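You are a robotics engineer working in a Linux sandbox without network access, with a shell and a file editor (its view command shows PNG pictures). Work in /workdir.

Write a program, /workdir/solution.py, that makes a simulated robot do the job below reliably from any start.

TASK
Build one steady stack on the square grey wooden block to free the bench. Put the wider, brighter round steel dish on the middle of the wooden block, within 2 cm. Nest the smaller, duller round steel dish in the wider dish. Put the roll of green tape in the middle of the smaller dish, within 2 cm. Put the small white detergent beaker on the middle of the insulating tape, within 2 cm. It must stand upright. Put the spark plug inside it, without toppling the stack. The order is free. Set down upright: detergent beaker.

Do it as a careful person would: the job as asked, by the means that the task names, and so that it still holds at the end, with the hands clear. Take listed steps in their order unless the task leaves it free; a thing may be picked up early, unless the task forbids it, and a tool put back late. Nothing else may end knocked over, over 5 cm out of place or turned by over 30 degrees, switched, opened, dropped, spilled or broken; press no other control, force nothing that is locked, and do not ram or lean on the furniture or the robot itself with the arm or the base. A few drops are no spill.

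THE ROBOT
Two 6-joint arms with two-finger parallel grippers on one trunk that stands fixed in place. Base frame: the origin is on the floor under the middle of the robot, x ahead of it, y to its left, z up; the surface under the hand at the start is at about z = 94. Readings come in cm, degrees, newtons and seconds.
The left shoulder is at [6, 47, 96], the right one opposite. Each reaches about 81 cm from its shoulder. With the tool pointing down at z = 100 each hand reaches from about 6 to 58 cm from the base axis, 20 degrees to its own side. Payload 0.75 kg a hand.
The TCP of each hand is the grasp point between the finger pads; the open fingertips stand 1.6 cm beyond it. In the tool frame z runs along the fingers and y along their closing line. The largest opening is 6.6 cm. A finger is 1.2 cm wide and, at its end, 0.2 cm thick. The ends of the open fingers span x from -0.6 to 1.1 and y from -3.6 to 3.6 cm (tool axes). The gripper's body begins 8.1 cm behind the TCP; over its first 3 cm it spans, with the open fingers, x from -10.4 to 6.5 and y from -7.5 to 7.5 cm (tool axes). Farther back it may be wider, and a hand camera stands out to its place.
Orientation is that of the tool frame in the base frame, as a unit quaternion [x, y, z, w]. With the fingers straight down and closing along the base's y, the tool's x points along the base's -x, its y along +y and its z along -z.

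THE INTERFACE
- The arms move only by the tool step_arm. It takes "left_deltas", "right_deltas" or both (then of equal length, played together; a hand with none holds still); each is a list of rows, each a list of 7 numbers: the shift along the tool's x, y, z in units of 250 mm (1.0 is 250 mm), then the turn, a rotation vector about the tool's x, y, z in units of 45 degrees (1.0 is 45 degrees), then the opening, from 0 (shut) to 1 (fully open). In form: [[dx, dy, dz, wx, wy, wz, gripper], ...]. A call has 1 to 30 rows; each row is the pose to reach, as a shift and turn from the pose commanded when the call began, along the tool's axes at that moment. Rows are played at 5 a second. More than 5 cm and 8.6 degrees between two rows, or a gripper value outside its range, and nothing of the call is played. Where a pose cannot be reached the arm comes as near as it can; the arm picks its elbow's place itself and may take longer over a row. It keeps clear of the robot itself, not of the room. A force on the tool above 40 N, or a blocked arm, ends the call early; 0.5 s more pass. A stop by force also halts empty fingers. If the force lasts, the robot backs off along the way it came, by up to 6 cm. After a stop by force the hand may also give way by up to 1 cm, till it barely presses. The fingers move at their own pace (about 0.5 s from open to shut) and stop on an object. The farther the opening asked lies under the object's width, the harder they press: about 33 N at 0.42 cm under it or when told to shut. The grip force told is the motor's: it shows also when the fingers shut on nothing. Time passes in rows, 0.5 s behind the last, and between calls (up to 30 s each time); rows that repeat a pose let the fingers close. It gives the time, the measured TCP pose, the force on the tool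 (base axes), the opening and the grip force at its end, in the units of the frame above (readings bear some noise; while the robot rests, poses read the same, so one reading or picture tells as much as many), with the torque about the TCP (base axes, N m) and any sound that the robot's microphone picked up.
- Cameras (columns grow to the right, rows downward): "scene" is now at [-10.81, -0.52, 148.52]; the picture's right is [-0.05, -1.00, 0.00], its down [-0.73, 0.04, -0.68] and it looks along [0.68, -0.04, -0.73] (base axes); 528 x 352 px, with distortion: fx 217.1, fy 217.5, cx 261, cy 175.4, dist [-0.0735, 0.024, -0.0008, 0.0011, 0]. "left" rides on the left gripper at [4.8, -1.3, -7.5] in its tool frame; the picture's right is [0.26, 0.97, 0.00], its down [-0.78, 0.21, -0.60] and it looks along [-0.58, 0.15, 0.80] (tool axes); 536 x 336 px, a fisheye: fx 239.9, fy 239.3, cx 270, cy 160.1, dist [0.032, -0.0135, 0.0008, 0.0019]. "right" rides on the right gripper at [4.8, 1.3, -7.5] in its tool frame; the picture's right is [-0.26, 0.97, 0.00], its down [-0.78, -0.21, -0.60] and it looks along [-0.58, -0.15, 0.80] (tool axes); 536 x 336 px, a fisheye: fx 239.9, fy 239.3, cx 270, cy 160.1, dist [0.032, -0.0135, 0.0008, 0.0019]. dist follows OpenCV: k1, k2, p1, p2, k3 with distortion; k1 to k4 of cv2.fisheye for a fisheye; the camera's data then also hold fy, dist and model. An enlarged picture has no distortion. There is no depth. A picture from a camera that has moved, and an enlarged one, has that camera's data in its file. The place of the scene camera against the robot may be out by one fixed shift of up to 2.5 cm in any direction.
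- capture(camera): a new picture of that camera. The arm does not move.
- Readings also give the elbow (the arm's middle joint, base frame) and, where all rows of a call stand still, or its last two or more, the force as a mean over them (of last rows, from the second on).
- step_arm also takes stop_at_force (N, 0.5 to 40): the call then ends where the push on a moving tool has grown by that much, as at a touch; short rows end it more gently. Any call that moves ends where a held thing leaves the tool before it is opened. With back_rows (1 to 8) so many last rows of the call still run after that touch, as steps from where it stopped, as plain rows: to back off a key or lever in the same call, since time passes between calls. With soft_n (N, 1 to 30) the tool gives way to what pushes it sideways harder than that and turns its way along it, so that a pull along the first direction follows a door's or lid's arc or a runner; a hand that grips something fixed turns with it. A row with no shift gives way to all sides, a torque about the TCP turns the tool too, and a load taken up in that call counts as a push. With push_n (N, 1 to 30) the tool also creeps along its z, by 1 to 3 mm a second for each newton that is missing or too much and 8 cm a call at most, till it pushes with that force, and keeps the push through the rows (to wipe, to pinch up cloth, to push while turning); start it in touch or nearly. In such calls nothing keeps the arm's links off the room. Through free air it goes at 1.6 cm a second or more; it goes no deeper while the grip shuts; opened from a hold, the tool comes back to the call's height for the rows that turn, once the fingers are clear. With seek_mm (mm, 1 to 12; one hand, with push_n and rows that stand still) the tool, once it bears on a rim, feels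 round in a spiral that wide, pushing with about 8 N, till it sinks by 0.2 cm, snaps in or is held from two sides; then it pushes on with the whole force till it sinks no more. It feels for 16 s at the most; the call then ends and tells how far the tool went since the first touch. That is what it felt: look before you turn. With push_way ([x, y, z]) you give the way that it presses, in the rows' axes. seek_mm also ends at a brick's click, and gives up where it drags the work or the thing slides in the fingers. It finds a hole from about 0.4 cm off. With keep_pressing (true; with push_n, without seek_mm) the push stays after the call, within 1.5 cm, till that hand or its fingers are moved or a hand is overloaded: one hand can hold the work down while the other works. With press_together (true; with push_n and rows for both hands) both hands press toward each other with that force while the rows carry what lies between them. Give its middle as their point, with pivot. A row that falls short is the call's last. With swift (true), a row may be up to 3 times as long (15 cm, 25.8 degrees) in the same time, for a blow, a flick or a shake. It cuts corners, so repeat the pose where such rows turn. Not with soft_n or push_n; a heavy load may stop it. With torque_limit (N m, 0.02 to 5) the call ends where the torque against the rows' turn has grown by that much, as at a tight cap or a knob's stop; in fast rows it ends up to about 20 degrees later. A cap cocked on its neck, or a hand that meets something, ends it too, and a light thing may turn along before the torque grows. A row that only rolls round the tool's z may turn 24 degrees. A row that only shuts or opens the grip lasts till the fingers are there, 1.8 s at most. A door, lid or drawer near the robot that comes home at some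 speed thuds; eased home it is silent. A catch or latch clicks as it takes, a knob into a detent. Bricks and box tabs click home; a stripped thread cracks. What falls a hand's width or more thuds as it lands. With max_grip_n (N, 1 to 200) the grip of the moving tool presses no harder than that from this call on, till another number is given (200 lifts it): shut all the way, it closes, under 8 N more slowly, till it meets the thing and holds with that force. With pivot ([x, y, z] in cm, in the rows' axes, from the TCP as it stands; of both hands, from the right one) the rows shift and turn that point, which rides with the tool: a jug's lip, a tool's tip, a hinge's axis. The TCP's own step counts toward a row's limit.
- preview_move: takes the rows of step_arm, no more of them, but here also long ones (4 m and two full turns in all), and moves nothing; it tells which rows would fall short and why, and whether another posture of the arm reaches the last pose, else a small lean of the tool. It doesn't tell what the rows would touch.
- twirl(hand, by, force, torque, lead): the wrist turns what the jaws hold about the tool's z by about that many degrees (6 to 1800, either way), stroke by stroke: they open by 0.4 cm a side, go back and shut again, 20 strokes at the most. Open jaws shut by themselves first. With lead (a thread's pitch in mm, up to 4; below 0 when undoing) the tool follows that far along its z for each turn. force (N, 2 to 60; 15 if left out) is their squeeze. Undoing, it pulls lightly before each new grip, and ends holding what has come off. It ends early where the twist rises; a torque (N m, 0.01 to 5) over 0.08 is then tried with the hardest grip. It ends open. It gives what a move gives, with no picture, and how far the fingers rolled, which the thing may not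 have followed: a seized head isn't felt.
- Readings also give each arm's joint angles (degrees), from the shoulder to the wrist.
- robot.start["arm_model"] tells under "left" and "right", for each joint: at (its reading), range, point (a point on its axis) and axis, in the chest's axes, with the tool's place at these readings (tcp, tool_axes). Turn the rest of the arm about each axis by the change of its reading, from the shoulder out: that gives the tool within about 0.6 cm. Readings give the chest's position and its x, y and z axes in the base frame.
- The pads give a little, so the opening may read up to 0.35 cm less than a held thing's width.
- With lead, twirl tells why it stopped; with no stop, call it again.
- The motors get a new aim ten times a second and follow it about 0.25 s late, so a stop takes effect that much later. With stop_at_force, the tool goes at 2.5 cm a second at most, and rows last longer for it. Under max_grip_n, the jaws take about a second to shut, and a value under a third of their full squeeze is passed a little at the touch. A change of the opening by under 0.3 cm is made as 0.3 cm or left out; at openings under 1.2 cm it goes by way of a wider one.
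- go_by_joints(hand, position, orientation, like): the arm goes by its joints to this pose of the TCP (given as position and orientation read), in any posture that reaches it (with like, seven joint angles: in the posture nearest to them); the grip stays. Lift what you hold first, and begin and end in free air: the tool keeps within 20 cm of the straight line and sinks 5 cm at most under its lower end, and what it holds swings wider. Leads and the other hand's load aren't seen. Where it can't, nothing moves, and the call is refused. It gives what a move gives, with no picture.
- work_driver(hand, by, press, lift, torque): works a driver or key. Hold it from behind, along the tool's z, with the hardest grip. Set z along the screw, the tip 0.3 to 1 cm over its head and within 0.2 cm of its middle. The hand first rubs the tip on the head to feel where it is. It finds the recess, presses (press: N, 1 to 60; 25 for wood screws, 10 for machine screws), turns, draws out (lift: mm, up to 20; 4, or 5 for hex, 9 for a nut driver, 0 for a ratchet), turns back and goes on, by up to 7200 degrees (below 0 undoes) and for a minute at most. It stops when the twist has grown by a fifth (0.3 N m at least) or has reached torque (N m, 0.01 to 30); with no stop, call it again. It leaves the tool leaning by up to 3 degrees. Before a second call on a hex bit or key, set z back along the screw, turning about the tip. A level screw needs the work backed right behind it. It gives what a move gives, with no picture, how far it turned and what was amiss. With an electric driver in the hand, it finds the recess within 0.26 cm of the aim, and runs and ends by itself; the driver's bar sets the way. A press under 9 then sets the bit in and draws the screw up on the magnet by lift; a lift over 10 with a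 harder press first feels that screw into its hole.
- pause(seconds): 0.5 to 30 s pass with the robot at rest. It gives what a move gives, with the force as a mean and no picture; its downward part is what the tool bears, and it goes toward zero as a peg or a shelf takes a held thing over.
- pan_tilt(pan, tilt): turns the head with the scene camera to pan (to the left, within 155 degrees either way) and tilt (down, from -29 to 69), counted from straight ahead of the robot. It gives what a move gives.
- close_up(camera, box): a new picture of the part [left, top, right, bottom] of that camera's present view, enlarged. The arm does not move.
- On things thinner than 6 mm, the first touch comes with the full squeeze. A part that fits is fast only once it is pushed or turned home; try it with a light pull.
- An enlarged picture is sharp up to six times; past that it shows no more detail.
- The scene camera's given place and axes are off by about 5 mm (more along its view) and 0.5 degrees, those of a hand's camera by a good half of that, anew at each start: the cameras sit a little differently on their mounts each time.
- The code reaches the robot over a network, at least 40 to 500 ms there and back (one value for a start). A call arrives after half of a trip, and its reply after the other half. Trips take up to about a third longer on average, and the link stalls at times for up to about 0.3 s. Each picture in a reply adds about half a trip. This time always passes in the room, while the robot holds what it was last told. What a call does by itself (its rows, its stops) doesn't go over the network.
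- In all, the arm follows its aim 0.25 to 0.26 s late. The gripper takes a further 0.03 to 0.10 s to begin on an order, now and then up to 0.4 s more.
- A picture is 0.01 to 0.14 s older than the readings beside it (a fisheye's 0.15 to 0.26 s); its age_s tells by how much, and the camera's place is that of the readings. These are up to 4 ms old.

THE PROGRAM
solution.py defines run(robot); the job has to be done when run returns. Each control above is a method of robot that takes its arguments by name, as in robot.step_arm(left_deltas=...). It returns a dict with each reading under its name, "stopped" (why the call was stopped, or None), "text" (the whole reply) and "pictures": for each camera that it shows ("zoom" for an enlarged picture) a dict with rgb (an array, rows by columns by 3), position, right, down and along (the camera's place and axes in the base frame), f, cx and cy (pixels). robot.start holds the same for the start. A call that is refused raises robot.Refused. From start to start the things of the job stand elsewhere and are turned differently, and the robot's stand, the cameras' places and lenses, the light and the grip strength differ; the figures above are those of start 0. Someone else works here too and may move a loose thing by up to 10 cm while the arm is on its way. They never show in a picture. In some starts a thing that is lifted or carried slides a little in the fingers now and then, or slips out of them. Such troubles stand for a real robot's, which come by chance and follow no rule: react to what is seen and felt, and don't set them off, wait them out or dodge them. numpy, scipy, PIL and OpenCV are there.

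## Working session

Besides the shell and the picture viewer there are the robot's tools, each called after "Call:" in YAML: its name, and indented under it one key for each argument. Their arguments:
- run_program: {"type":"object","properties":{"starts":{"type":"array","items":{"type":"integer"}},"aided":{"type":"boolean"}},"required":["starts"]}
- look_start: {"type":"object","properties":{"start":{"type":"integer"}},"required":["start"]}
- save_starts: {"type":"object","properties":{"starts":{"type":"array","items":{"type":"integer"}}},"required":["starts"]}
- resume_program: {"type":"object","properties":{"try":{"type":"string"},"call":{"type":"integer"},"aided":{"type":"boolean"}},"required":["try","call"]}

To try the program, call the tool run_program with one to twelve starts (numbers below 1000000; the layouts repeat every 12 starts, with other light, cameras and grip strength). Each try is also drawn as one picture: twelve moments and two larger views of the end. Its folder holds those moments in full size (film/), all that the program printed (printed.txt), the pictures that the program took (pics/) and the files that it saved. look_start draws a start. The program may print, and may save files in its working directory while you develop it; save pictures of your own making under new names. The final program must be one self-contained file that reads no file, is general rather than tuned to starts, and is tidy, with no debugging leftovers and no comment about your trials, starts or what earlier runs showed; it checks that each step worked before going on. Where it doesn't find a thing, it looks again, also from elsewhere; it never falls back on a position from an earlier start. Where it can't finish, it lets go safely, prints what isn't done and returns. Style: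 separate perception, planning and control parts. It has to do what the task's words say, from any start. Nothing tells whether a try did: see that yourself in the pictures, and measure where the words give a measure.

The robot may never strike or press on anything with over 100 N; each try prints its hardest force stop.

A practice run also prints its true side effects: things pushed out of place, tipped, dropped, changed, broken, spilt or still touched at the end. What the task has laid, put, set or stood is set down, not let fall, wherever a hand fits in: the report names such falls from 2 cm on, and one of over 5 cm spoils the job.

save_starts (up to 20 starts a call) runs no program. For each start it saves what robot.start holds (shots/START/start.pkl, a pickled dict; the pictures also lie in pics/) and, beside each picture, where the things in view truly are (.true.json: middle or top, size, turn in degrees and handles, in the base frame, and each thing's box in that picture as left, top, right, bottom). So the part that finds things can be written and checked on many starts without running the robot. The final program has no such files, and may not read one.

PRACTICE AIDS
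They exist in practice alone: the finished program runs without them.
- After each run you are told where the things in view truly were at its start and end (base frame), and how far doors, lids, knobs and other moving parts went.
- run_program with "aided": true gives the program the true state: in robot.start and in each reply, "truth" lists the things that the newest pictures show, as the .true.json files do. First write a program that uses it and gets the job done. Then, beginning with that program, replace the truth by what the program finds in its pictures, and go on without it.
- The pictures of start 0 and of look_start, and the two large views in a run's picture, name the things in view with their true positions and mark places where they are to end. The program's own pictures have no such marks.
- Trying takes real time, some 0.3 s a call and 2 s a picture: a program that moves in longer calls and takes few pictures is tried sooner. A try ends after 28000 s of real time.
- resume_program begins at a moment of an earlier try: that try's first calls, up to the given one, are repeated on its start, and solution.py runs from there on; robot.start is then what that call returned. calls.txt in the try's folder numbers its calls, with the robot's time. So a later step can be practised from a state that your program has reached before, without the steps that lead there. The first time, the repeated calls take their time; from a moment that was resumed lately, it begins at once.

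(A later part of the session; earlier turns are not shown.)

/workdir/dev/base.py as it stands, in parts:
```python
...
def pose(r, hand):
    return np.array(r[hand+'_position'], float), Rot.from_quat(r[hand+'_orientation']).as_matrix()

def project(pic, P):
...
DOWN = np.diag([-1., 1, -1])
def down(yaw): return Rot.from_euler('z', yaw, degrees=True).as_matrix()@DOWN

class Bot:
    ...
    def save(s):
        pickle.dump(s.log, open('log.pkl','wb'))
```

```bash
cd /workdir/runs/003_start9; ls . pics film; cat calls.txt | cut -c1-200 | head -40; cut -c1-420 printed.txt | grep -v "^left_\|^right_\|^chest\|^head" | head -120
```

```text
.:
calls.txt
film
film.png
log.pkl
pics
printed.txt
solution.py

film:
00_0s.png
01_5s.png
02_5s.png
03_12s.png
04_19s.png
05_19s.png
06_25s.png
07_25s.png
08_30s.png
09_37s.png
10_37s.png
11_41s.png

pics:
000_left.json
000_left.png
000_right.json
000_right.png
000_scene.json
000_scene.png
003_scene.json
003_scene.png
004_zoom.json
004_zoom.png
005_zoom.json
005_zoom.png
006_zoom.json
006_zoom.png
007_zoom.json
007_zoom.png
008_zoom.json
008_zoom.png
009_zoom.json
009_zoom.png
013_zoom.json
013_zoom.png
018_zoom.json
018_zoom.png
023_zoom.json
023_zoom.png
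028_zoom.json
028_zoom.png
033_zoom.json
033_zoom.png
1 2.9 s step_arm
2 4.4 s pan_tilt
3 4.8 s capture
4 5.3 s close_up
5 5.8 s close_up
6 6.3 s close_up
7 6.9 s close_up
8 7.4 s close_up
9 7.9 s close_up
10 12.1 s step_arm
11 14.0 s step_arm
12 14.3 s close_up
13 16.0 s step_arm
14 18.7 s step_arm
15 20.5 s step_arm
16 20.9 s close_up
17 22.5 s step_arm
18 25.0 s step_arm
19 27.1 s step_arm
20 27.4 s close_up
21 29.3 s step_arm
22 30.4 s step_arm
23 31.4 s step_arm
24 31.8 s close_up
25 33.0 s step_arm
26 34.8 s step_arm
27 36.6 s step_arm
28 37.0 s close_up
29 38.8 s step_arm
30 39.2 s preview_move
31 40.5 s pause
['Refused', 'start']
{'steel parts dish': {'name': 'steel parts dish', 'centre': [31.6, -10.4, 96.1], 'size': [15.0, 14.6, 4.2], 'yaw': 119.0, 'tilt': 0, 'foot_top_z': [94.0, 98.2]}, 'wood offcut': {'name': 'wood offcut', 'centre': [31.2, 14.2, 96.5], 'size': [13.0, 13.0, 5.0], 'yaw': 100.0, 'tilt': 0, 'foot_top_z': [94.0, 99.0]}, 'oil dish': {'name': 'oil dish', 'centre': [35.6, 39.9, 95.7], 'size': [12.8, 12.5, 3.5], 'yaw': -26.0, 'til
step_arm real 3.5 t 2.9 [] None
   err [-0.29 -0.16 -0.15] [-0.2  0.1  0. ] F [-8.0, -5.2, -14.9] w 6.6 0.1 q [-34.6, -16.8, 0.0, 76.0, 0.2, 121.1, -34.5]
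time_s: 2.9
left joints allow a turn about the tool's z of: [140.0, -210.0]
dict_keys(['stopped', 'text', 'time_s', 'left_position', 'left_orientation', 'left_force', 'left_moment', 'left_width', 'left_finger_force', 'left_joint angles', 'left_elbow', 'right_position', 'right_orientation', 'right_force', 'right_moment', 'right_width', 'right_finger_force', 'right_joint angles', 'right_elbow', "left joints allow a turn about the tool's z of", 'chest position', 'chest axes', 'head pan, tilt', 
pan_tilt real 1.3 t 4.4 [] None
time_s: 4.4
capture real 0.8 t None ['scene'] None
taken
dict_keys(['stopped', 'text', 'taken', 'truth', 'pictures'])
close_up real 0.8 t None ['zoom'] None
5.97 times; it has an f, cx and cy of its own {'position': array([-10.9 ,   2.61, 148.88]), 'right': array([ 0.2578, -0.9662,  0.    ]), 'down': array([-0.6834, -0.1824, -0.7069]), 'along': array([ 0.683 ,  0.1823, -0.7073]), 'f': 1531.3, 'cx': 276.3, 'cy': 41.4, 'age_s': 0.045, 'rgb': (354, 528, 3)}
close_up real 0.7 t None ['zoom'] None
5.80 times; it has an f, cx and cy of its own {'position': array([-10.9 ,   2.61, 148.88]), 'right': array([ 0.2578, -0.9662,  0.    ]), 'down': array([-0.6834, -0.1824, -0.7069]), 'along': array([ 0.683 ,  0.1823, -0.7073]), 'f': 1487.7, 'cx': -284.6, 'cy': -69.0, 'age_s': 0.029, 'rgb': (354, 528, 3)}
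close_up real 0.8 t None ['zoom'] None
5.84 times; it has an f, cx and cy of its own {'position': array([-10.9 ,   2.61, 148.88]), 'right': array([ 0.2578, -0.9662,  0.    ]), 'down': array([-0.6834, -0.1824, -0.7069]), 'along': array([ 0.683 ,  0.1823, -0.7073]), 'f': 1499.1, 'cx': 744.4, 'cy': 199.9, 'age_s': 0.034, 'rgb': (354, 528, 3)}
close_up real 0.8 t None ['zoom'] None
5.97 times; it has an f, cx and cy of its own {'position': array([-10.9 ,   2.61, 148.88]), 'right': array([ 0.2578, -0.9662,  0.    ]), 'down': array([-0.6834, -0.1824, -0.7069]), 'along': array([ 0.683 ,  0.1823, -0.7073]), 'f': 1532.8, 'cx': 282.3, 'cy': 263.4, 'age_s': 0.042, 'rgb': (354, 528, 3)}
close_up real 0.9 t None ['zoom'] None
5.97 times; it has an f, cx and cy of its own {'position': array([-10.9 ,   2.61, 148.88]), 'right': array([ 0.2578, -0.9662,  0.    ]), 'down': array([-0.6834, -0.1824, -0.7069]), 'along': array([ 0.683 ,  0.1823, -0.7073]), 'f': 1532.8, 'cx': 131.5, 'cy': 254.2, 'age_s': 0.026, 'rgb': (354, 528, 3)}
close_up real 0.9 t None ['zoom'] None
5.95 times; it has an f, cx and cy of its own {'position': array([-10.9 ,   2.61, 148.88]), 'right': array([ 0.2578, -0.9662,  0.    ]), 'down': array([-0.6834, -0.1824, -0.7069]), 'along': array([ 0.683 ,  0.1823, -0.7073]), 'f': 1526.9, 'cx': 474.5, 'cy': 269.0, 'age_s': 0.031, 'rgb': (354, 528, 3)}
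step_arm real 6.6 t 12.1 [] None
   err [-0.08  0.42  0.06] [ 0.3 -0.1 -0.2] F [-10.6, 14.6, -12.7] w 6.6 0.0 q [52.3, 12.2, 0.0, 62.5, -0.3, 105.7, 52.0]
step_arm real 3.0 t 14.0 [] None
   err [ 0.37 -0.44 -0.68] [ 1.   0.3 -0.2] F [10.3, -12.8, 6.9] w 6.6 0.1 q [52.6, 12.4, 0.0, 77.1, -0.3, 91.5, 52.3]
close_up real 1.2 t None ['zoom'] None
1.90 times; it has an f, cx and cy of its own {'position': array([ 26.64,  12.34, 111.93]), 'right': array([-0.2516,  0.9677,  0.0179]), 'down': array([0.7795, 0.1916, 0.5964]), 'along': array([ 0.5736,  0.1641, -0.8025]), 'f': 456.9, 'cx': 210.6, 'cy': 468.8, 'age_s': 0.182, 'rgb': (536, 536, 3)}
step_arm real 2.4 t 16.0 [] None
   err [-0.2   0.09 -0.09] [0.  0.  0.2] F [-5.4, 7.6, -10.1] w 6.6 0.0 q [52.6, 12.4, 0.0, 62.5, 0.0, 105.2, 52.8]
step_arm real 2.9 t 18.7 [] None
   err [ 0.13 -0.07 -0.28] [-1.   0.8  0.2] F [14.5, -3.9, 9.7] w 6.6 0.1 q [12.8, -8.9, 0.0, 89.1, 1.2, 100.4, 13.2]
step_arm real 2.2 t 20.5 [] None
   err [0.1  0.2  0.08] [-0.5 -0.1  0.1] F [14.4, -2.3, 5.8] w 6.6 0.1 q [12.9, -10.1, 0.0, 105.9, 0.4, 84.1, 12.9]
close_up real 1.0 t None ['zoom'] None
1.90 times; it has an f, cx and cy of its own {'position': array([ 30.75,  38.8 , 111.2 ]), 'right': array([-0.2576,  0.9662, -0.0075]), 'down': array([0.7738, 0.211 , 0.5973]), 'along': array([ 0.5787,  0.1481, -0.802 ]), 'f': 456.9, 'cx': 210.6, 'cy': 468.8, 'age_s': 0.2, 'rgb': (536, 536, 3)}
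step_arm real 1.9 t 22.5 [] None
   err [-0.31 -0.04 -0.22] [ 0.  -0.2 -0.3] F [-3.6, 2.8, -9.2] w 6.6 0.1 q [13.7, -10.2, 0.0, 90.3, 0.0, 99.8, 13.2]
step_arm real 4.8 t 25.0 [] None
   err [-0.64  1.31  0.56] [ 0.3 -0.7 -0.2] F [-9.8, 7.0, -5.8] w 6.6 0.0 q [33.8, 39.5, 0.0, 15.5, -0.9, 124.7, 33.0]
step_arm real 2.8 t 27.1 [] None
   err [ 0.27 -0.14 -1.49] [1.3 1.1 0.3] F [24.8, -16.0, 6.5] w 6.6 0.1 q [34.5, 31.1, 0.0, 55.5, -0.4, 95.1, 34.7]
close_up real 0.9 t None ['zoom'] None
1.90 times; it has an f, cx and cy of its own {'position': array([ 42.51,  17.31, 108.07]), 'right': array([-0.2619,  0.9647,  0.0266]), 'down': array([0.7854, 0.197 , 0.5869]), 'along': array([ 0.5609,  0.1745, -0.8093]), 'f': 456.9, 'cx': 210.6, 'cy': 468.8, 'age_s': 0.197, 'rgb': (536, 536, 3)}
step_arm real 3.4 t 29.3 [] None
   err [-0.5   0.14  0.17] [-1.1 -1.3  0. ] F [-11.2, 6.9, -5.2] w 6.6 0.0 q [34.5, 39.9, 0.0, 15.8, 0.2, 122.7, 34.5]
step_arm real 1.5 t 30.4 [] None
   err [1.25 8.23 0.16] [-1.1 -1.3 -0.1] F [-8.4, 5.8, -4.4] w 6.6 0.1 q [34.6, 40.3, 0.0, 14.9, 0.2, 123.1, 34.6]
step_arm real 1.9 t 31.4 [] None
   err [1.3  7.04 2.72] [-0.3 -0.1 -0.2] F [16.2, -10.4, 7.6] w 6.6 0.0 q [35.7, 40.4, 0.0, 19.2, 0.2, 120.2, 35.6]
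close_up real 1.2 t None ['zoom'] None
1.90 times; it has an f, cx and cy of its own {'position': array([ 41.59,  16.51, 117.71]), 'right': array([-0.2536,  0.9673, -0.0043]), 'down': array([0.7757, 0.2061, 0.5965]), 'along': array([ 0.5779,  0.148 , -0.8026]), 'f': 456.9, 'cx': 210.6, 'cy': 468.8, 'age_s': 0.209, 'rgb': (536, 536, 3)}
step_arm real 1.9 t 33.0 [] None
   err [ 0.81  6.86 -0.49] [-1.1 -1.3 -0.1] F [-11.5, 8.6, -7.7] w 6.6 0.0 q [36.1, 40.2, 0.0, 16.7, 0.2, 121.5, 36.1]
step_arm real 2.4 t 34.8 [] None
   err [ 0.28 -0.4  -1.2 ] [0.5 1.6 0.2] F [21.7, -10.2, 12.1] w 6.6 0.1 q [25.7, 17.9, 0.0, 56.4, 0.3, 107.3, 25.9]
step_arm real 2.9 t 36.6 [] None
   err [-0.05  0.11  0.02] [ 0.1  0.2 -0.3] F [19.0, -9.3, 6.0] w 6.6 0.1 q [25.4, 13.5, 0.0, 79.1, 0.0, 87.7, 25.1]
close_up real 1.3 t None ['zoom'] None
1.90 times; it has an f, cx and cy of its own {'position': array([ 39.6 ,  27.41, 110.05]), 'right': array([-0.251 ,  0.968 ,  0.0016]), 'down': array([0.7771, 0.2005, 0.5966]), 'along': array([ 0.5771,  0.151 , -0.8025]), 'f': 456.9, 'cx': 210.6, 'cy': 468.8, 'age_s': 0.185, 'rgb': (536, 536, 3)}
step_arm real 2.0 t 38.8 [] None
   err [-0.51  0.29  1.05] [-0.7 -1.6  0.2] F [-16.1, 9.8, -13.4] w 6.6 0.1 q [25.5, 14.1, 0.0, 57.8, -0.1, 106.5, 25.6]
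preview_move real 0.4 t None [] None
{'stopped': None, 'text': 'left hand would fall short: row 2 (row 2: joint 5 at its end (1 is at the shoulder); short by 43.4 cm and 0.0 degrees; no clear posture reaches the last pose from here)', 'left hand would fall short': 'row 2 (row 2: joint 5 at its end (1 is at the shoulder); short by 43.4 cm and 0.0 degrees; no clear posture reaches the last pose from here)', 'truth': [{'name': 'steel parts dish', 'centre':
pause real 1.8 t 40.5 [] None
time_s: 40.5
```

View /workdir/runs/003_start9/film.png

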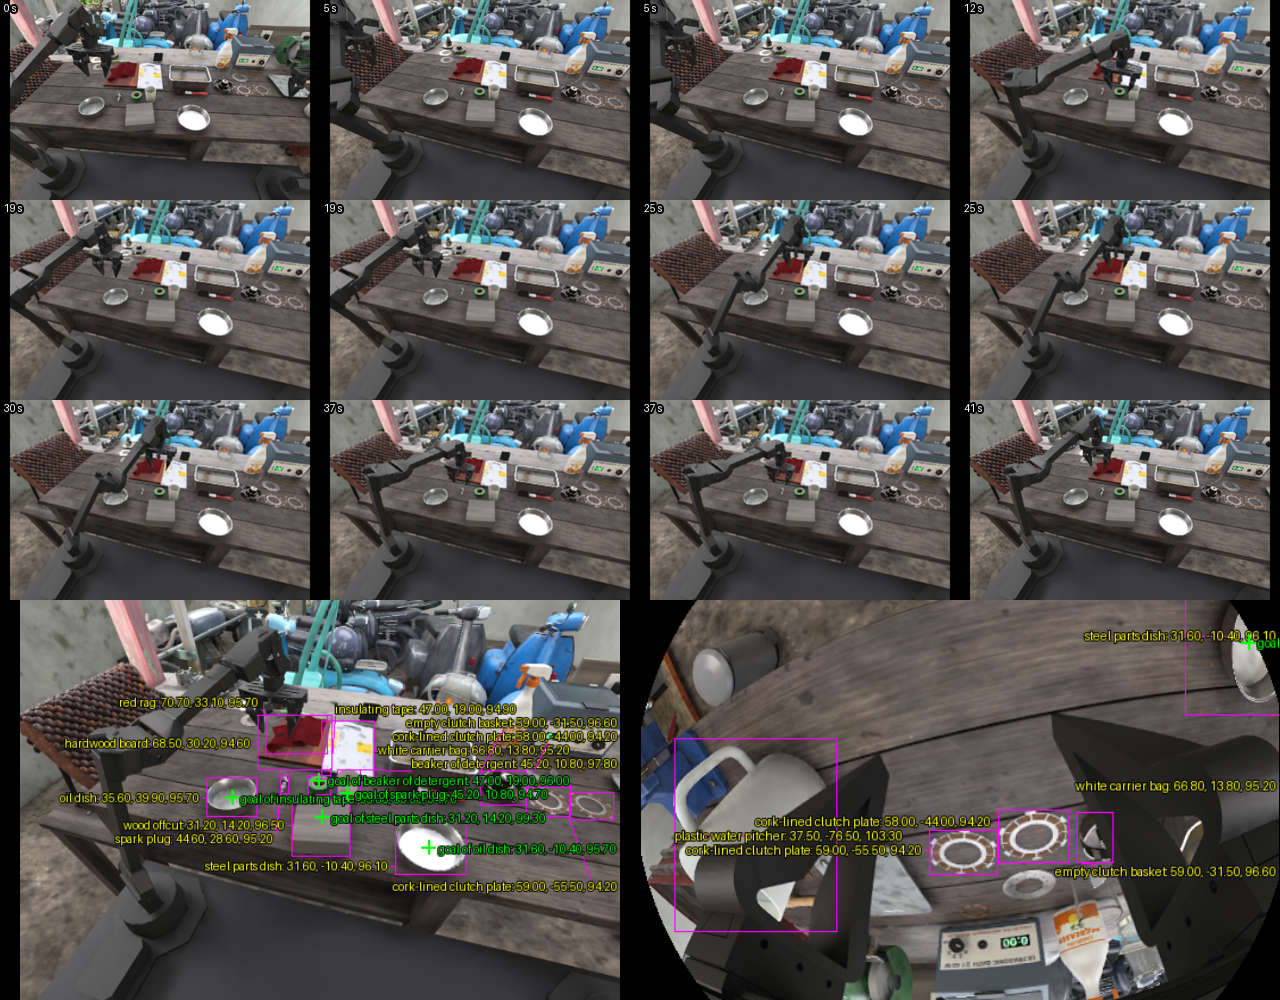

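```bash
cd /workdir; cat > dev/mont.py <<'EOF'
import sys
from PIL import Image, ImageDraw
def mont(files, out, cols=3, size=None):
    ims=[Image.open(f).convert('RGB') for f in files]
    if size: ims=[i.resize((size,int(i.height*size/i.width)), Image.LANCZOS) for i in ims]
    w=max(i.width for i in ims); h=max(i.height for i in ims)
    W=Image.new('RGB',(w*min(cols,len(ims)),h*((len(ims)+cols-1)//cols)))
    for k,(i,f) in enumerate(zip(ims,files)):
        ImageDraw.Draw(i).text((3,3),'/'.join(f.split('/')[-3:]).replace('pics/',''),fill=(255,255,0))
        W.paste(i,((k%cols)*w,(k//cols)*h))
    W.save(out)
if __name__=='__main__':
    mont(sys.argv[4:], sys.argv[1], int(sys.argv[2]), int(sys.argv[3]) or None)
EOF
python3 dev/mont.py /tmp/m0.png 3 0 runs/003_start9/pics/00[4-9]_zoom.png; python3 dev/mont.py /tmp/m1.png 3 0 runs/003_start9/pics/0[1-3]?_zoom.png
```

```text
(no output)
```

View /tmp/m0.png

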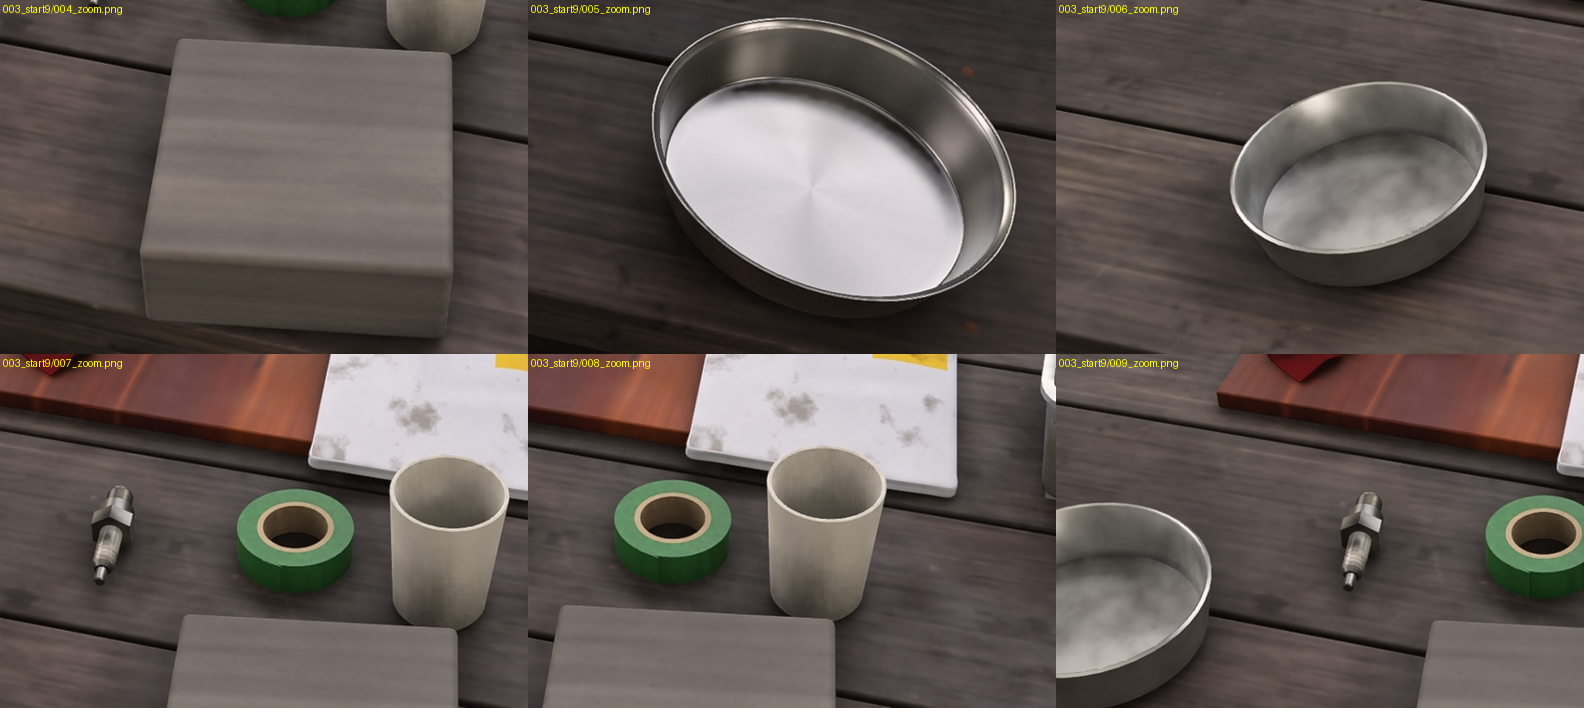

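View /tmp/m1.png

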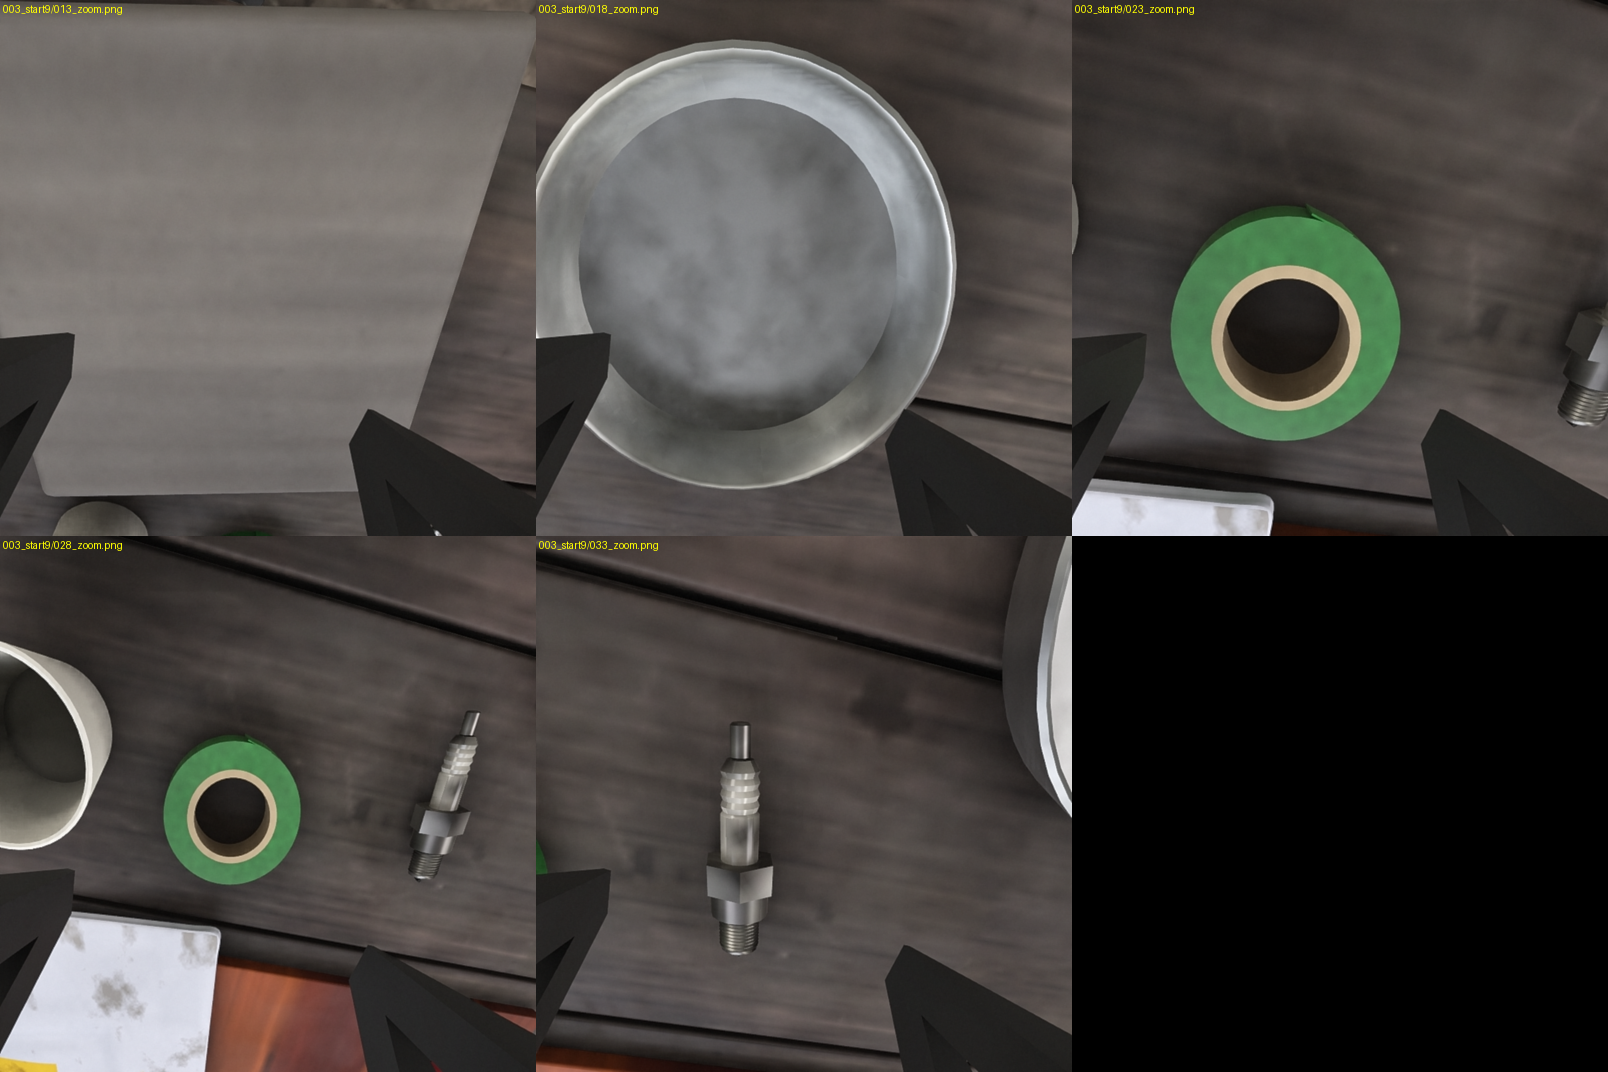

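```bash
cd /workdir; cat > dev/kin.py <<'EOF'
import numpy as np
from scipy.spatial.transform import Rotation as Rot
UP = np.array([0., 0., 1.])
def unit(v):
    v = np.asarray(v, float)
    return v / (np.linalg.norm(v, axis=-1, keepdims=True) + 1e-12)
def turn(axis, degrees):
    return Rot.from_rotvec(np.asarray(axis, float) * np.asarray(degrees, float)[..., None], degrees=True).as_matrix()
def wrap(a): return (a + 180.) % 360. - 180.
class Kin:
    """canonical angles: azimuth, upper arm from vertical, elbow bend, forearm roll, wrist pitch, tool roll"""
    def __init__(s, start, hand):
        m = start['arm_model'][hand]
        pt = np.array(m['point']) + np.array(start['chest position']); tcp = np.array(m['tcp']) + start['chest position']
        s.shoulder = pt[1]
        s.upper = np.linalg.norm(pt[3]-pt[1]); s.fore = np.linalg.norm(pt[5]-pt[3]); s.tool = np.linalg.norm(tcp-pt[5])
        s.sign = np.array([1,1,1,1,1,1.]) if m['axis'][0][2] > 0 else np.array([-1,1,1,-1,1,-1.])
        idx=[0,1,3,4,5,6]
        s.at = np.array(m['at'])[idx]
        s.zero = s.ik(tcp, np.array(m['tool_axes']).T)[0] - s.sign*s.at
        s.range = np.sort(np.array(m['range'])[idx]*s.sign[:,None]+s.zero[:,None], axis=1)
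    def from_read(s, q): return np.array(q)[[0,1,3,4,5,6]]*s.sign+s.zero
    def fk(s, q):
        q = np.asarray(q, float)
        A = turn([0,0,1], q[...,0]) @ turn([0,1,0], q[...,1]); B = A @ turn([0,1,0], q[...,2])
        R = B @ turn([0,0,1], q[...,3]) @ turn([0,1,0], q[...,4]) @ turn([0,0,1], q[...,5])
        return s.shoulder + s.upper*A[...,2] + s.fore*B[...,2] + s.tool*R[...,2], R
    def ik(s, p, R):
        w = p - s.tool*R[...,2] - s.shoulder
        d = np.linalg.norm(w, axis=-1)
        az = np.degrees(np.arctan2(w[...,1], w[...,0]))
        bend = np.arccos(np.clip((d*d - s.upper**2 - s.fore**2)/(2*s.upper*s.fore), -1, 1))
        lift = np.degrees(np.arccos(w[...,2]/d) - np.arctan2(s.fore*np.sin(bend), s.upper+s.fore*np.cos(bend)))
        bend = np.degrees(bend)
        L = np.swapaxes(turn([0,0,1], az) @ turn([0,1,0], lift+bend), -1, -2) @ R
        return np.stack([az, lift, bend, np.degrees(np.arctan2(L[...,1,2], L[...,0,2])), np.degrees(np.arccos(np.clip(L[...,2,2],-1,1))),
                         np.degrees(np.arctan2(L[...,2,1], -L[...,2,0]))], -1), s.upper+s.fore-d
EOF
python3 - <<'EOF'
import sys,pickle; sys.path.insert(0,'dev')
from kin import *
np.set_printoptions(precision=2,suppress=True,linewidth=160)
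for st in [0,1,2,7]:
    d=pickle.load(open(f'shots/{st}/start.pkl','rb'))
    for h in ['left','right']:
        k=Kin(d,h); print(h,k.shoulder,round(k.upper,2),round(k.fore,2),round(k.tool,2),k.zero)
print(k.range)
d=pickle.load(open(f'shots/9/start.pkl','rb')); k=Kin(d,'left')
for n,kw,r in pickle.load(open('runs/003_start9/log.pkl','rb')):
    if n=='step_arm':
        q=k.from_read(r['left_joint angles']); p,R=k.fk(q)
        Rm=Rot.from_quat(r['left_orientation']).as_matrix()
        print(p-r['left_position'], Rot.from_matrix(R@Rm.T).as_rotvec(degrees=True), k.ik(np.array(r['left_position']),Rm)[0]-q, [x for x in r if x not in d and x!='truth'], r['text'].split('\n')[0][:200] if not r['text'].startswith('time') else '')
        if any('short' in x for x in r): print([ (x,r[x]) for x in r if 'short' in x])
EOF
```

```text
left [ 5.99 47.   95.98] 30.59 30.0 19.97 [ -0.    11.22 -11.21  -0.    -0.05  -0.04]
right [  5.99 -47.    95.98] 30.59 29.99 19.97 [  0.01  11.23 -11.23  -0.05  -0.03   0.03]
left [ 6.01 47.   96.  ] 30.58 30.0 19.97 [ -0.01  11.22 -11.23   0.03  -0.03  -0.04]
right [  6.01 -47.    96.  ] 30.59 29.99 19.97 [ -0.01  11.23 -11.22  -0.01  -0.05   0.04]
left [ 5.99 47.   95.99] 30.59 30.0 19.97 [ -0.    11.2  -11.2    0.    -0.05  -0.05]
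right [  5.99 -47.    95.99] 30.59 30.0 19.97 [  0.01  11.2  -11.2   -0.03  -0.03   0.04]
left [ 5.99 46.98 95.99] 30.59 30.0 19.97 [ -0.    11.2  -11.2    0.02  -0.05  -0.03]
right [  5.99 -47.02  95.99] 30.59 30.0 19.97 [ -0.01  11.21 -11.2    0.    -0.05   0.04]
[[-175.01  174.99]
 [ -92.79   81.21]
 [  -9.2   166.8 ]
 [-175.    175.  ]
 [-105.05  125.95]
 [-174.96  175.04]]
[ 0.    0.   -0.01] [-0.04  0.02  0.04] [-0.02 -0.02 -0.01  0.03 -0.01  0.03] ["left joints allow a turn about the tool's z of"] 
[ 0.01  0.04 -0.04] [0.14 0.09 0.04] [-0.04 -0.06  0.01 -0.02 -0.11  0.  ] ["left joints allow a turn about the tool's z of"] 
[-0.03  0.01  0.01] [-0.07 -0.02 -0.04] [ 0.01  0.1  -0.12  0.03  0.09 -0.03] ['left_mean force', 'right_mean force', "left joints allow a turn about the tool's z of"] 
[ 0.02 -0.01 -0.03] [0.07 0.02 0.  ] [-0.   -0.08  0.05 -0.03 -0.03 -0.01] ["left joints allow a turn about the tool's z of"] 
[ 0.02 -0.   -0.01] [ 0.03  0.01 -0.01] [ 0.02 -0.04  0.01 -0.03  0.01  0.01] ["left joints allow a turn about the tool's z of"] 
[-0.02 -0.03  0.  ] [ 0.07  0.06 -0.05] [ 0.1  -0.04  0.04 -0.05 -0.08  0.06] ['left_mean force', 'right_mean force', "left joints allow a turn about the tool's z of"] 
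[-0.01  0.01 -0.01] [-0.    0.09 -0.13] [-0.03 -0.04  0.03  0.03 -0.08 -0.15] ["left joints allow a turn about the tool's z of"] 
[-0.03  0.    0.06] [ 0.11 -0.01 -0.01] [ 0.05 -0.63  1.36 -0.13 -0.78 -0.04] ['left hand out of reach, approached as far as the arm can', "left joints allow a turn about the tool's z of"] 
[-0.02 -0.04  0.04] [ 0.03 -0.02 -0.09] [ 0.06 -0.02  0.11 -0.04 -0.09 -0.03] ['left_mean force', 'right_mean force', "left joints allow a turn about the tool's z of"] 
[-0.02 -0.03 -0.01] [ 0.1  -0.01 -0.07] [ 0.08 -0.26  0.48 -0.1  -0.27 -0.05] ['left hand out of reach, approached as far as the arm can', "left joints allow a turn about the tool's z of"] 
[ 0.   -0.    0.05] [ 0.04 -0.09  0.05] [ 0.04 -0.39  0.89 -0.1  -0.44  0.03] ['left hand out of reach, approached as far as the arm can', "left joints allow a turn about the tool's z of"] 
[ 0.02 -0.02 -0.  ] [0.08 0.01 0.07] [ 0.04 -0.49  0.94 -0.07 -0.5   0.07] ['left hand out of reach, approached as far as the arm can', "left joints allow a turn about the tool's z of"] 
[0.04 0.06 0.  ] [0.06 0.02 0.05] [-0.07 -0.25  0.48 -0.04 -0.29 -0.05] ['left hand out of reach, approached as far as the arm can', "left joints allow a turn about the tool's z of"] 
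[ 0.02 -0.03  0.09] [-0.01 -0.08 -0.08] [ 0.03 -0.06  0.27 -0.03 -0.12 -0.05] ["left joints allow a turn about the tool's z of"] 
[-0.01 -0.    0.04] [ 0.02 -0.    0.07] [ 0.02  0.02  0.06 -0.02 -0.08  0.09] ['left_mean force', 'right_mean force', "left joints allow a turn about the tool's z of"] 
[-0.02 -0.01 -0.03] [ 0.09  0.07 -0.06] [ 0.04 -0.03 -0.02 -0.05 -0.05 -0.04] ["left joints allow a turn about the tool's z of"] 
```

```bash
cd /workdir; cat >> dev/base.py <<'EOF'

class Bot2(Bot):
    def __init__(s, robot):
        super().__init__(robot)
        s.kin = {h: Kin(robot.start, h) for h in ('left','right')}
        s.cmd = {}
        for h in s.kin:
            p, R = pose(s.r, h); s.cmd[h] = (p+[0,0,.22], DOWN.copy())
    def call(s, name, **kw):
        r = getattr(s.robot, name)(**kw)
        if 'left_position' in r: s.r = r
        s.log.append((name, kw, r, dict(s.cmd)))
        return r
    def go(s, hand, p, R, grip=None, step=2.5, turn=7., hold=0, **kw):
        p0, R0 = s.cmd[hand]
        d = R0.T@(np.array(p)-p0); w = Rot.from_matrix(R0.T@R).as_rotvec(degrees=True)
        n = max(1, int(np.ceil(max(np.linalg.norm(d)/step, np.linalg.norm(w)/turn))))
        n = min(n, 30-hold)
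        if grip is not None: s.grip[hand] = grip
        rows = [[*(d*k/n/25), *(w*k/n/45), s.grip[hand]] for k in range(1, n+1)]
        rows += [rows[-1]]*hold
        s.cmd[hand] = (np.array(p,float), R)
        r = s.call('step_arm', **{hand+'_deltas': [[float(v) for v in x] for x in rows]}, **kw)
        k = s.kin[hand]; p1, R1 = pose(r, hand)
        print(hand[0], np.round(p,1), 'err', np.round(p1-p, 2), 'dq', np.round(k.from_read(r[hand+'_joint angles'])-k.ik(np.array(p,float),R)[0],1), 'F', r[hand+'_force'], r[hand+'_moment'], 'w', r[hand+'_width'], r[hand+'_finger_force'], r['stopped'] or '', [x for x in r if 'reach' in x] or '')
        return r
EOF
cat dev/kin.py dev/base.py > solution.py; cat >> solution.py <<'EOF'

def run(robot):
    np.set_printoptions(suppress=True, linewidth=200)
    b = Bot2(robot)
    T = {t['name']: t for t in robot.start['truth']}
    h='left'; k=b.kin[h]; rng=np.random.default_rng(1)
    b.go(h, [25, 60, 118], down(0))
    b.call('pan_tilt', pan=20, tilt=45)
    pic = b.call('capture', camera='scene')['pictures']['scene']
    names=['wood offcut','steel parts dish','oil dish','insulating tape','beaker of detergent','spark plug']
    for n in names:
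        u, v = project(pic, np.array(T[n]['centre']))[0]; w=50
        b.call('close_up', camera='scene', box=[int(u-w), int(v-w*2/3), int(u+w), int(v+w*2/3)])
    tape=np.array(T['insulating tape']['centre']); blk=np.array(T['wood offcut']['centre'])
    n=0
    while n<16:
        c=(tape+blk)/2+rng.normal(0,4,3); c[2]=rng.uniform(106,111)
        R=turn([0,0,1],rng.uniform(-100,100))@turn([0,1,0],rng.uniform(-25,10))@turn([1,0,0],rng.uniform(-15,15))@DOWN
        q,_=k.ik(c,R)
        if q[2]<25 or q[4]>118 or abs(q[5])>150: continue
        n+=1
        b.go(h,c,R)
        b.call('capture', camera=h)
        b.call('close_up', camera=h, box=[60,0,480,300] if n%2 else [120,0,420,220])
    p=np.array([35,25,108.]); b.go(h,p,down(0))
    print('small steps')
    for d in [[0,0,-.3]]*8+[[0,0,.3]]*8+[[.3,0,0]]*6+[[-.3,0,0]]*6+[[0,.3,0]]*6:
        p=p+d; b.go(h,p,down(0))
    b.call('pause',seconds=3); print(b.r['left_position']-p)
    print('fingers')
    p=np.array([25,22,113.])
    for yaw,g in [(35,1.),(35,.0),(-55,0.),(-55,1.)]:
        R=turn([0,0,1],35)@turn([0,1,0],-30 if yaw==35 else -30)@turn([0,0,1],yaw-35)@DOWN
        b.go(h,p,R,grip=g,hold=4)
        u, v = project(pic, p+[0,0,3])[0]; w=70
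        b.call('close_up', camera='scene', box=[int(u-w), int(v-w*2/3), int(u+w), int(v+w*2/3)])
        b.call('capture', camera=h)
    b.save()
EOF
```

```text
(no output)
```

Call:
run_program:
  starts: [9,4]
  aided: true

```text
start 9: the program ran to its end; ended at 138 s after 105 calls; force stops 0; side effects: none; picture: runs/004_start9/film.png
truly, at the start (base frame, cm): steel parts dish middle [31.6, -10.4, 96.1], turned 119.0 degrees; wood offcut middle [31.2, 14.2, 96.5], turned 100.0 degrees; oil dish middle [35.6, 39.9, 95.7], turned -26.0 degrees; insulating tape middle [47.0, 19.0, 94.9], turned -90.0 degrees; beaker of detergent middle [45.2, 10.8, 97.8], turned -26.0 degrees; spark plug middle [44.6, 28.6, 95.2], turned -170.0 degrees; plastic water pitcher middle [37.5, -76.5, 103.3], turned 0.0 degrees; cork-lined clutch plate middle [58.0, -44.0, 94.2], turned -60.0 degrees; cork-lined clutch plate middle [59.0, -55.5, 94.2], turned -78.0 degrees; empty clutch basket middle [59.0, -31.5, 96.6], turned -90.0 degrees
truly, at the end (base frame, cm): steel parts dish middle [31.6, -10.4, 96.1], turned 119.0 degrees; wood offcut middle [31.2, 14.2, 96.5], turned 100.0 degrees; oil dish middle [35.6, 39.9, 95.7], turned -26.0 degrees; insulating tape middle [47.0, 19.0, 94.9], turned -90.0 degrees; beaker of detergent middle [45.2, 10.8, 97.8], turned -26.0 degrees; spark plug middle [44.6, 28.6, 95.2], turned -170.0 degrees; plastic water pitcher middle [37.5, -76.5, 103.3], turned 0.0 degrees; cork-lined clutch plate middle [58.0, -44.0, 94.2], turned -60.0 degrees; cork-lined clutch plate middle [59.0, -55.5, 94.2], turned -78.0 degrees; empty clutch basket middle [59.0, -31.5, 96.6], turned -90.0 degrees
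q [-0.2 -0.5  1.   0.1 -0.1 -0.3] F [-12.6, 9.3, -10.8] [-0.35, -0.23, 0.04] w 6.6 0.0  
l [ 36.5  25.  108. ] err [-0.37  0.1  -0.29] dq [-0.3 -0.5  1.1  0.1 -0.3 -0.3] F [-12.4, 8.7, -10.0] [-0.27, -0.22, 0.05] w 6.6 0.1  
l [ 36.8  25.  108. ] err [-0.37  0.06 -0.32] dq [-0.3 -0.5  1.1  0.1 -0.3 -0.3] F [-13.2, 8.5, -9.5] [-0.35, -0.24, -0.01] w 6.6 0.0  
l [ 36.5  25.  108. ] err [-0.05  0.08 -0.24] dq [-0.   0.1  0.3  0.1 -0.1 -0. ] F [-0.1, 0.3, 1.4] [-0.14, -0.04, 0.04] w 6.6 0.1  
l [ 36.2  25.  108. ] err [ 0.14 -0.05 -0.25] dq [ 0.1  0.6 -0.2  0.1  0.1  0. ] F [7.8, -5.3, 6.8] [-0.06, 0.07, -0.06] w 6.6 0.0  
l [ 35.9  25.  108. ] err [ 0.19 -0.02 -0.63] dq [ 0.1  1.1 -0.1  0.1  0.2  0.1] F [11.1, -7.7, 7.6] [0.02, 0.28, -0.08] w 6.6 0.1  
l [ 35.6  25.  108. ] err [ 0.21 -0.08 -1.  ] dq [ 0.   1.5  0.1  0.1  0.2 -0. ] F [15.7, -9.7, 7.1] [0.11, 0.4, -0.05] w 6.6 0.0  
l [ 35.3  25.  108. ] err [ 0.23 -0.08 -0.93] dq [ 0.1  1.5 -0.1  0.1  0.3  0.1] F [15.2, -11.1, 7.3] [0.11, 0.39, -0.05] w 6.6 0.0  
l [ 35.  25. 108.] err [ 0.2  -0.06 -0.98] dq [0.1 1.5 0.1 0.1 0.2 0.1] F [15.0, -9.1, 7.6] [0.13, 0.35, -0.04] w 6.6 0.0  
l [ 35.   25.3 108. ] err [ 0.06 -0.21 -0.93] dq [-0.3  1.4  0.   0.1  0.2 -0.3] F [13.6, -11.5, 7.8] [0.14, 0.41, 0.03] w 6.6 0.0  
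l [ 35.   25.6 108. ] err [ 0.13 -0.2  -0.93] dq [-0.2  1.5 -0.1  0.1  0.3 -0.2] F [13.6, -11.5, 8.0] [0.11, 0.36, 0.01] w 6.6 0.1  
l [ 35.   25.9 108. ] err [ 0.06 -0.22 -0.89] dq [-0.3  1.4  0.   0.1  0.3 -0.3] F [13.6, -11.6, 6.6] [0.14, 0.38, 0.02] w 6.6 0.1  
l [ 35.   26.2 108. ] err [ 0.09 -0.21 -0.88] dq [-0.3  1.5 -0.1  0.1  0.4 -0.3] F [13.9, -10.7, 7.3] [0.13, 0.38, 0.0] w 6.6 0.0  
l [ 35.   26.5 108. ] err [ 0.03 -0.21 -0.88] dq [-0.3  1.3  0.1  0.1  0.2 -0.3] F [13.6, -12.1, 7.4] [0.14, 0.39, 0.0] w 6.6 0.1  
l [ 35.   26.8 108. ] err [ 0.11 -0.24 -0.89] dq [-0.2  1.4  0.   0.1  0.2 -0.3] F [12.6, -10.6, 7.0] [0.09, 0.38, 0.0] w 6.6 0.0  
[ 0.08 -0.2  -0.91]
fingers
l [ 25.  22. 113.] err [-0.25  0.3  -0.28] dq [-0.1 -0.6  1.  -0.2 -0.2 -0.1] F [-3.2, 13.1, -9.6] [-0.35, 0.0, -0.23] w 6.6 0.1  
l [ 25.  22. 113.] err [-0.25  0.21 -0.21] dq [-0.3 -0.4  0.8 -0.   0.  -0.1] F [-3.6, 8.9, -6.5] [-0.18, 0.06, -0.12] w 0.0 15.9  
l [ 25.  22. 113.] err [-0.24  0.21 -0.22] dq [-0.3 -0.3  0.8  0.1  0.1 -0.4] F [-3.6, 8.2, -5.6] [0.04, -0.04, 0.08] w 0.0 15.8  
l [ 25.  22. 113.] err [-0.23  0.21 -0.22] dq [-0.3 -0.3  0.8  0.1  0.1 -0.1] F [-4.1, 11.7, -9.7] [-0.22, -0.19, -0.11] w 6.6 0.1

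start 4: the program ran to its end; ended at 102 s after 105 calls; force stops 0; side effects: none; picture: runs/004_start4/film.png
truly, at the start (base frame, cm): steel parts dish middle [38.2, -9.8, 96.1], turned 135.0 degrees; wood offcut middle [36.2, 11.9, 96.5], turned 13.0 degrees; oil dish middle [36.7, 33.1, 95.7], turned 98.0 degrees; insulating tape middle [49.8, 19.9, 94.9], turned 130.0 degrees; beaker of detergent middle [50.7, 7.9, 97.8], turned -122.0 degrees; spark plug middle [50.0, 30.2, 95.2], turned 93.0 degrees; plastic water pitcher middle [42.5, -76.5, 103.3], turned 0.0 degrees; cork-lined clutch plate middle [63.0, -44.0, 94.2], turned -60.0 degrees; cork-lined clutch plate middle [64.0, -55.5, 94.2], turned -78.0 degrees; empty clutch basket middle [64.0, -31.5, 96.6], turned -90.0 degrees
truly, at the end (base frame, cm): steel parts dish middle [38.2, -9.8, 96.1], turned 135.0 degrees; wood offcut middle [36.2, 11.9, 96.5], turned 13.0 degrees; oil dish middle [36.7, 33.1, 95.7], turned 98.0 degrees; insulating tape middle [49.8, 19.9, 94.9], turned 130.0 degrees; beaker of detergent middle [50.7, 7.9, 97.8], turned -122.0 degrees; spark plug middle [50.0, 30.2, 95.2], turned 93.0 degrees; plastic water pitcher middle [42.5, -76.5, 103.3], turned 0.0 degrees; cork-lined clutch plate middle [63.0, -44.0, 94.2], turned -60.0 degrees; cork-lined clutch plate middle [64.0, -55.5, 94.2], turned -78.0 degrees; empty clutch basket middle [64.0, -31.5, 96.6], turned -90.0 degrees
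-0.3  0.3 -0.1] F [-14.0, 8.7, -9.9] [-0.23, -0.22, 0.02] w 6.59 0.0  
l [ 36.5  25.  108. ] err [-0.39  0.23 -0.11] dq [ 0.1 -0.3  0.5 -0.3  0.6 -0. ] F [-13.8, 9.0, -10.5] [-0.26, -0.26, 0.02] w 6.59 0.0  
l [ 36.8  25.  108. ] err [-0.4   0.24 -0.16] dq [ 0.1 -0.3  0.6 -0.3  0.5 -0. ] F [-13.5, 8.6, -10.2] [-0.24, -0.23, 0.02] w 6.59 0.0  
l [ 36.5  25.  108. ] err [-0.09  0.24 -0.16] dq [ 0.4  0.2  0.  -0.3  0.7  0.3] F [1.4, -0.3, 2.1] [-0.05, 0.04, -0.04] w 6.59 0.1  
l [ 36.2  25.  108. ] err [ 0.13  0.15 -0.21] dq [ 0.5  0.7 -0.5 -0.3  0.8  0.3] F [8.8, -6.6, 7.4] [0.06, 0.23, -0.03] w 6.59 0.0  
l [ 35.9  25.  108. ] err [ 0.15  0.1  -0.56] dq [ 0.4  1.2 -0.4 -0.3  0.8  0.3] F [13.1, -7.5, 8.1] [0.13, 0.32, -0.02] w 6.59 0.1  
l [ 35.6  25.  108. ] err [ 0.18 -0.01 -0.83] dq [ 0.3  1.5 -0.4 -0.3  0.7  0.2] F [15.6, -10.6, 7.9] [0.14, 0.3, -0.02] w 6.59 0.0  
l [ 35.3  25.  108. ] err [ 0.2   0.01 -0.84] dq [ 0.4  1.5 -0.3 -0.3  0.6  0.2] F [15.0, -8.9, 8.1] [0.1, 0.3, -0.05] w 6.59 0.0  
l [ 35.  25. 108.] err [ 0.2   0.02 -0.83] dq [ 0.4  1.6 -0.3 -0.3  0.6  0.1] F [13.7, -10.2, 8.3] [0.12, 0.28, -0.01] w 6.59 0.0  
l [ 35.   25.3 108. ] err [ 0.05 -0.13 -0.82] dq [-0.   1.4 -0.1 -0.3  0.6 -0.1] F [13.7, -10.9, 7.9] [0.14, 0.32, 0.02] w 6.59 0.1  
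l [ 35.   25.6 108. ] err [ 0.1  -0.11 -0.79] dq [ 0.1  1.5 -0.2 -0.3  0.7 -0. ] F [12.8, -10.9, 7.3] [0.12, 0.32, 0.02] w 6.59 0.1  
l [ 35.   25.9 108. ] err [ 0.05 -0.12 -0.75] dq [ 0.   1.4 -0.3 -0.3  0.6 -0. ] F [13.0, -10.1, 7.7] [0.14, 0.29, -0.01] w 6.59 0.0  
l [ 35.   26.2 108. ] err [ 0.1  -0.07 -0.71] dq [ 0.1  1.4 -0.4 -0.3  0.7  0. ] F [13.7, -10.8, 7.4] [0.13, 0.29, 0.06] w 6.59 0.1  
l [ 35.   26.5 108. ] err [ 0.2  -0.11 -0.73] dq [ 0.2  1.6 -0.6 -0.3  0.7  0. ] F [11.8, -9.9, 6.3] [0.07, 0.23, 0.01] w 6.59 0.0  
l [ 35.   26.8 108. ] err [ 0.14 -0.14 -0.64] dq [ 0.   1.5 -0.5 -0.3  0.7 -0.1] F [13.3, -10.5, 8.1] [0.05, 0.17, 0.06] w 6.59 0.1  
[ 0.09 -0.06 -0.69]
fingers
l [ 25.  22. 113.] err [-0.19  0.22 -0.27] dq [ 0.  -0.2  0.7 -0.3  0.   0.2] F [-2.6, 9.9, -5.8] [-0.03, 0.13, -0.06] w 6.59 0.1  
l [ 25.  22. 113.] err [-0.21  0.19 -0.23] dq [-0.2 -0.2  0.7 -0.   0.  -0. ] F [-1.0, 6.9, -4.1] [0.0, 0.1, -0.04] w 0.0 24.8  
l [ 25.  22. 113.] err [-0.27  0.22 -0.21] dq [-0.2 -0.1  0.5 -0.1  0.4 -0.1] F [-3.4, 8.2, -8.7] [-0.08, -0.1, -0.04] w 0.0 24.9  
l [ 25.  22. 113.] err [-0.28  0.22 -0.22] dq [-0.2 -0.1  0.5 -0.2  0.4 -0. ] F [-4.0, 8.7, -7.7] [0.14, -0.05, 0.11] w 6.59 0.1
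```

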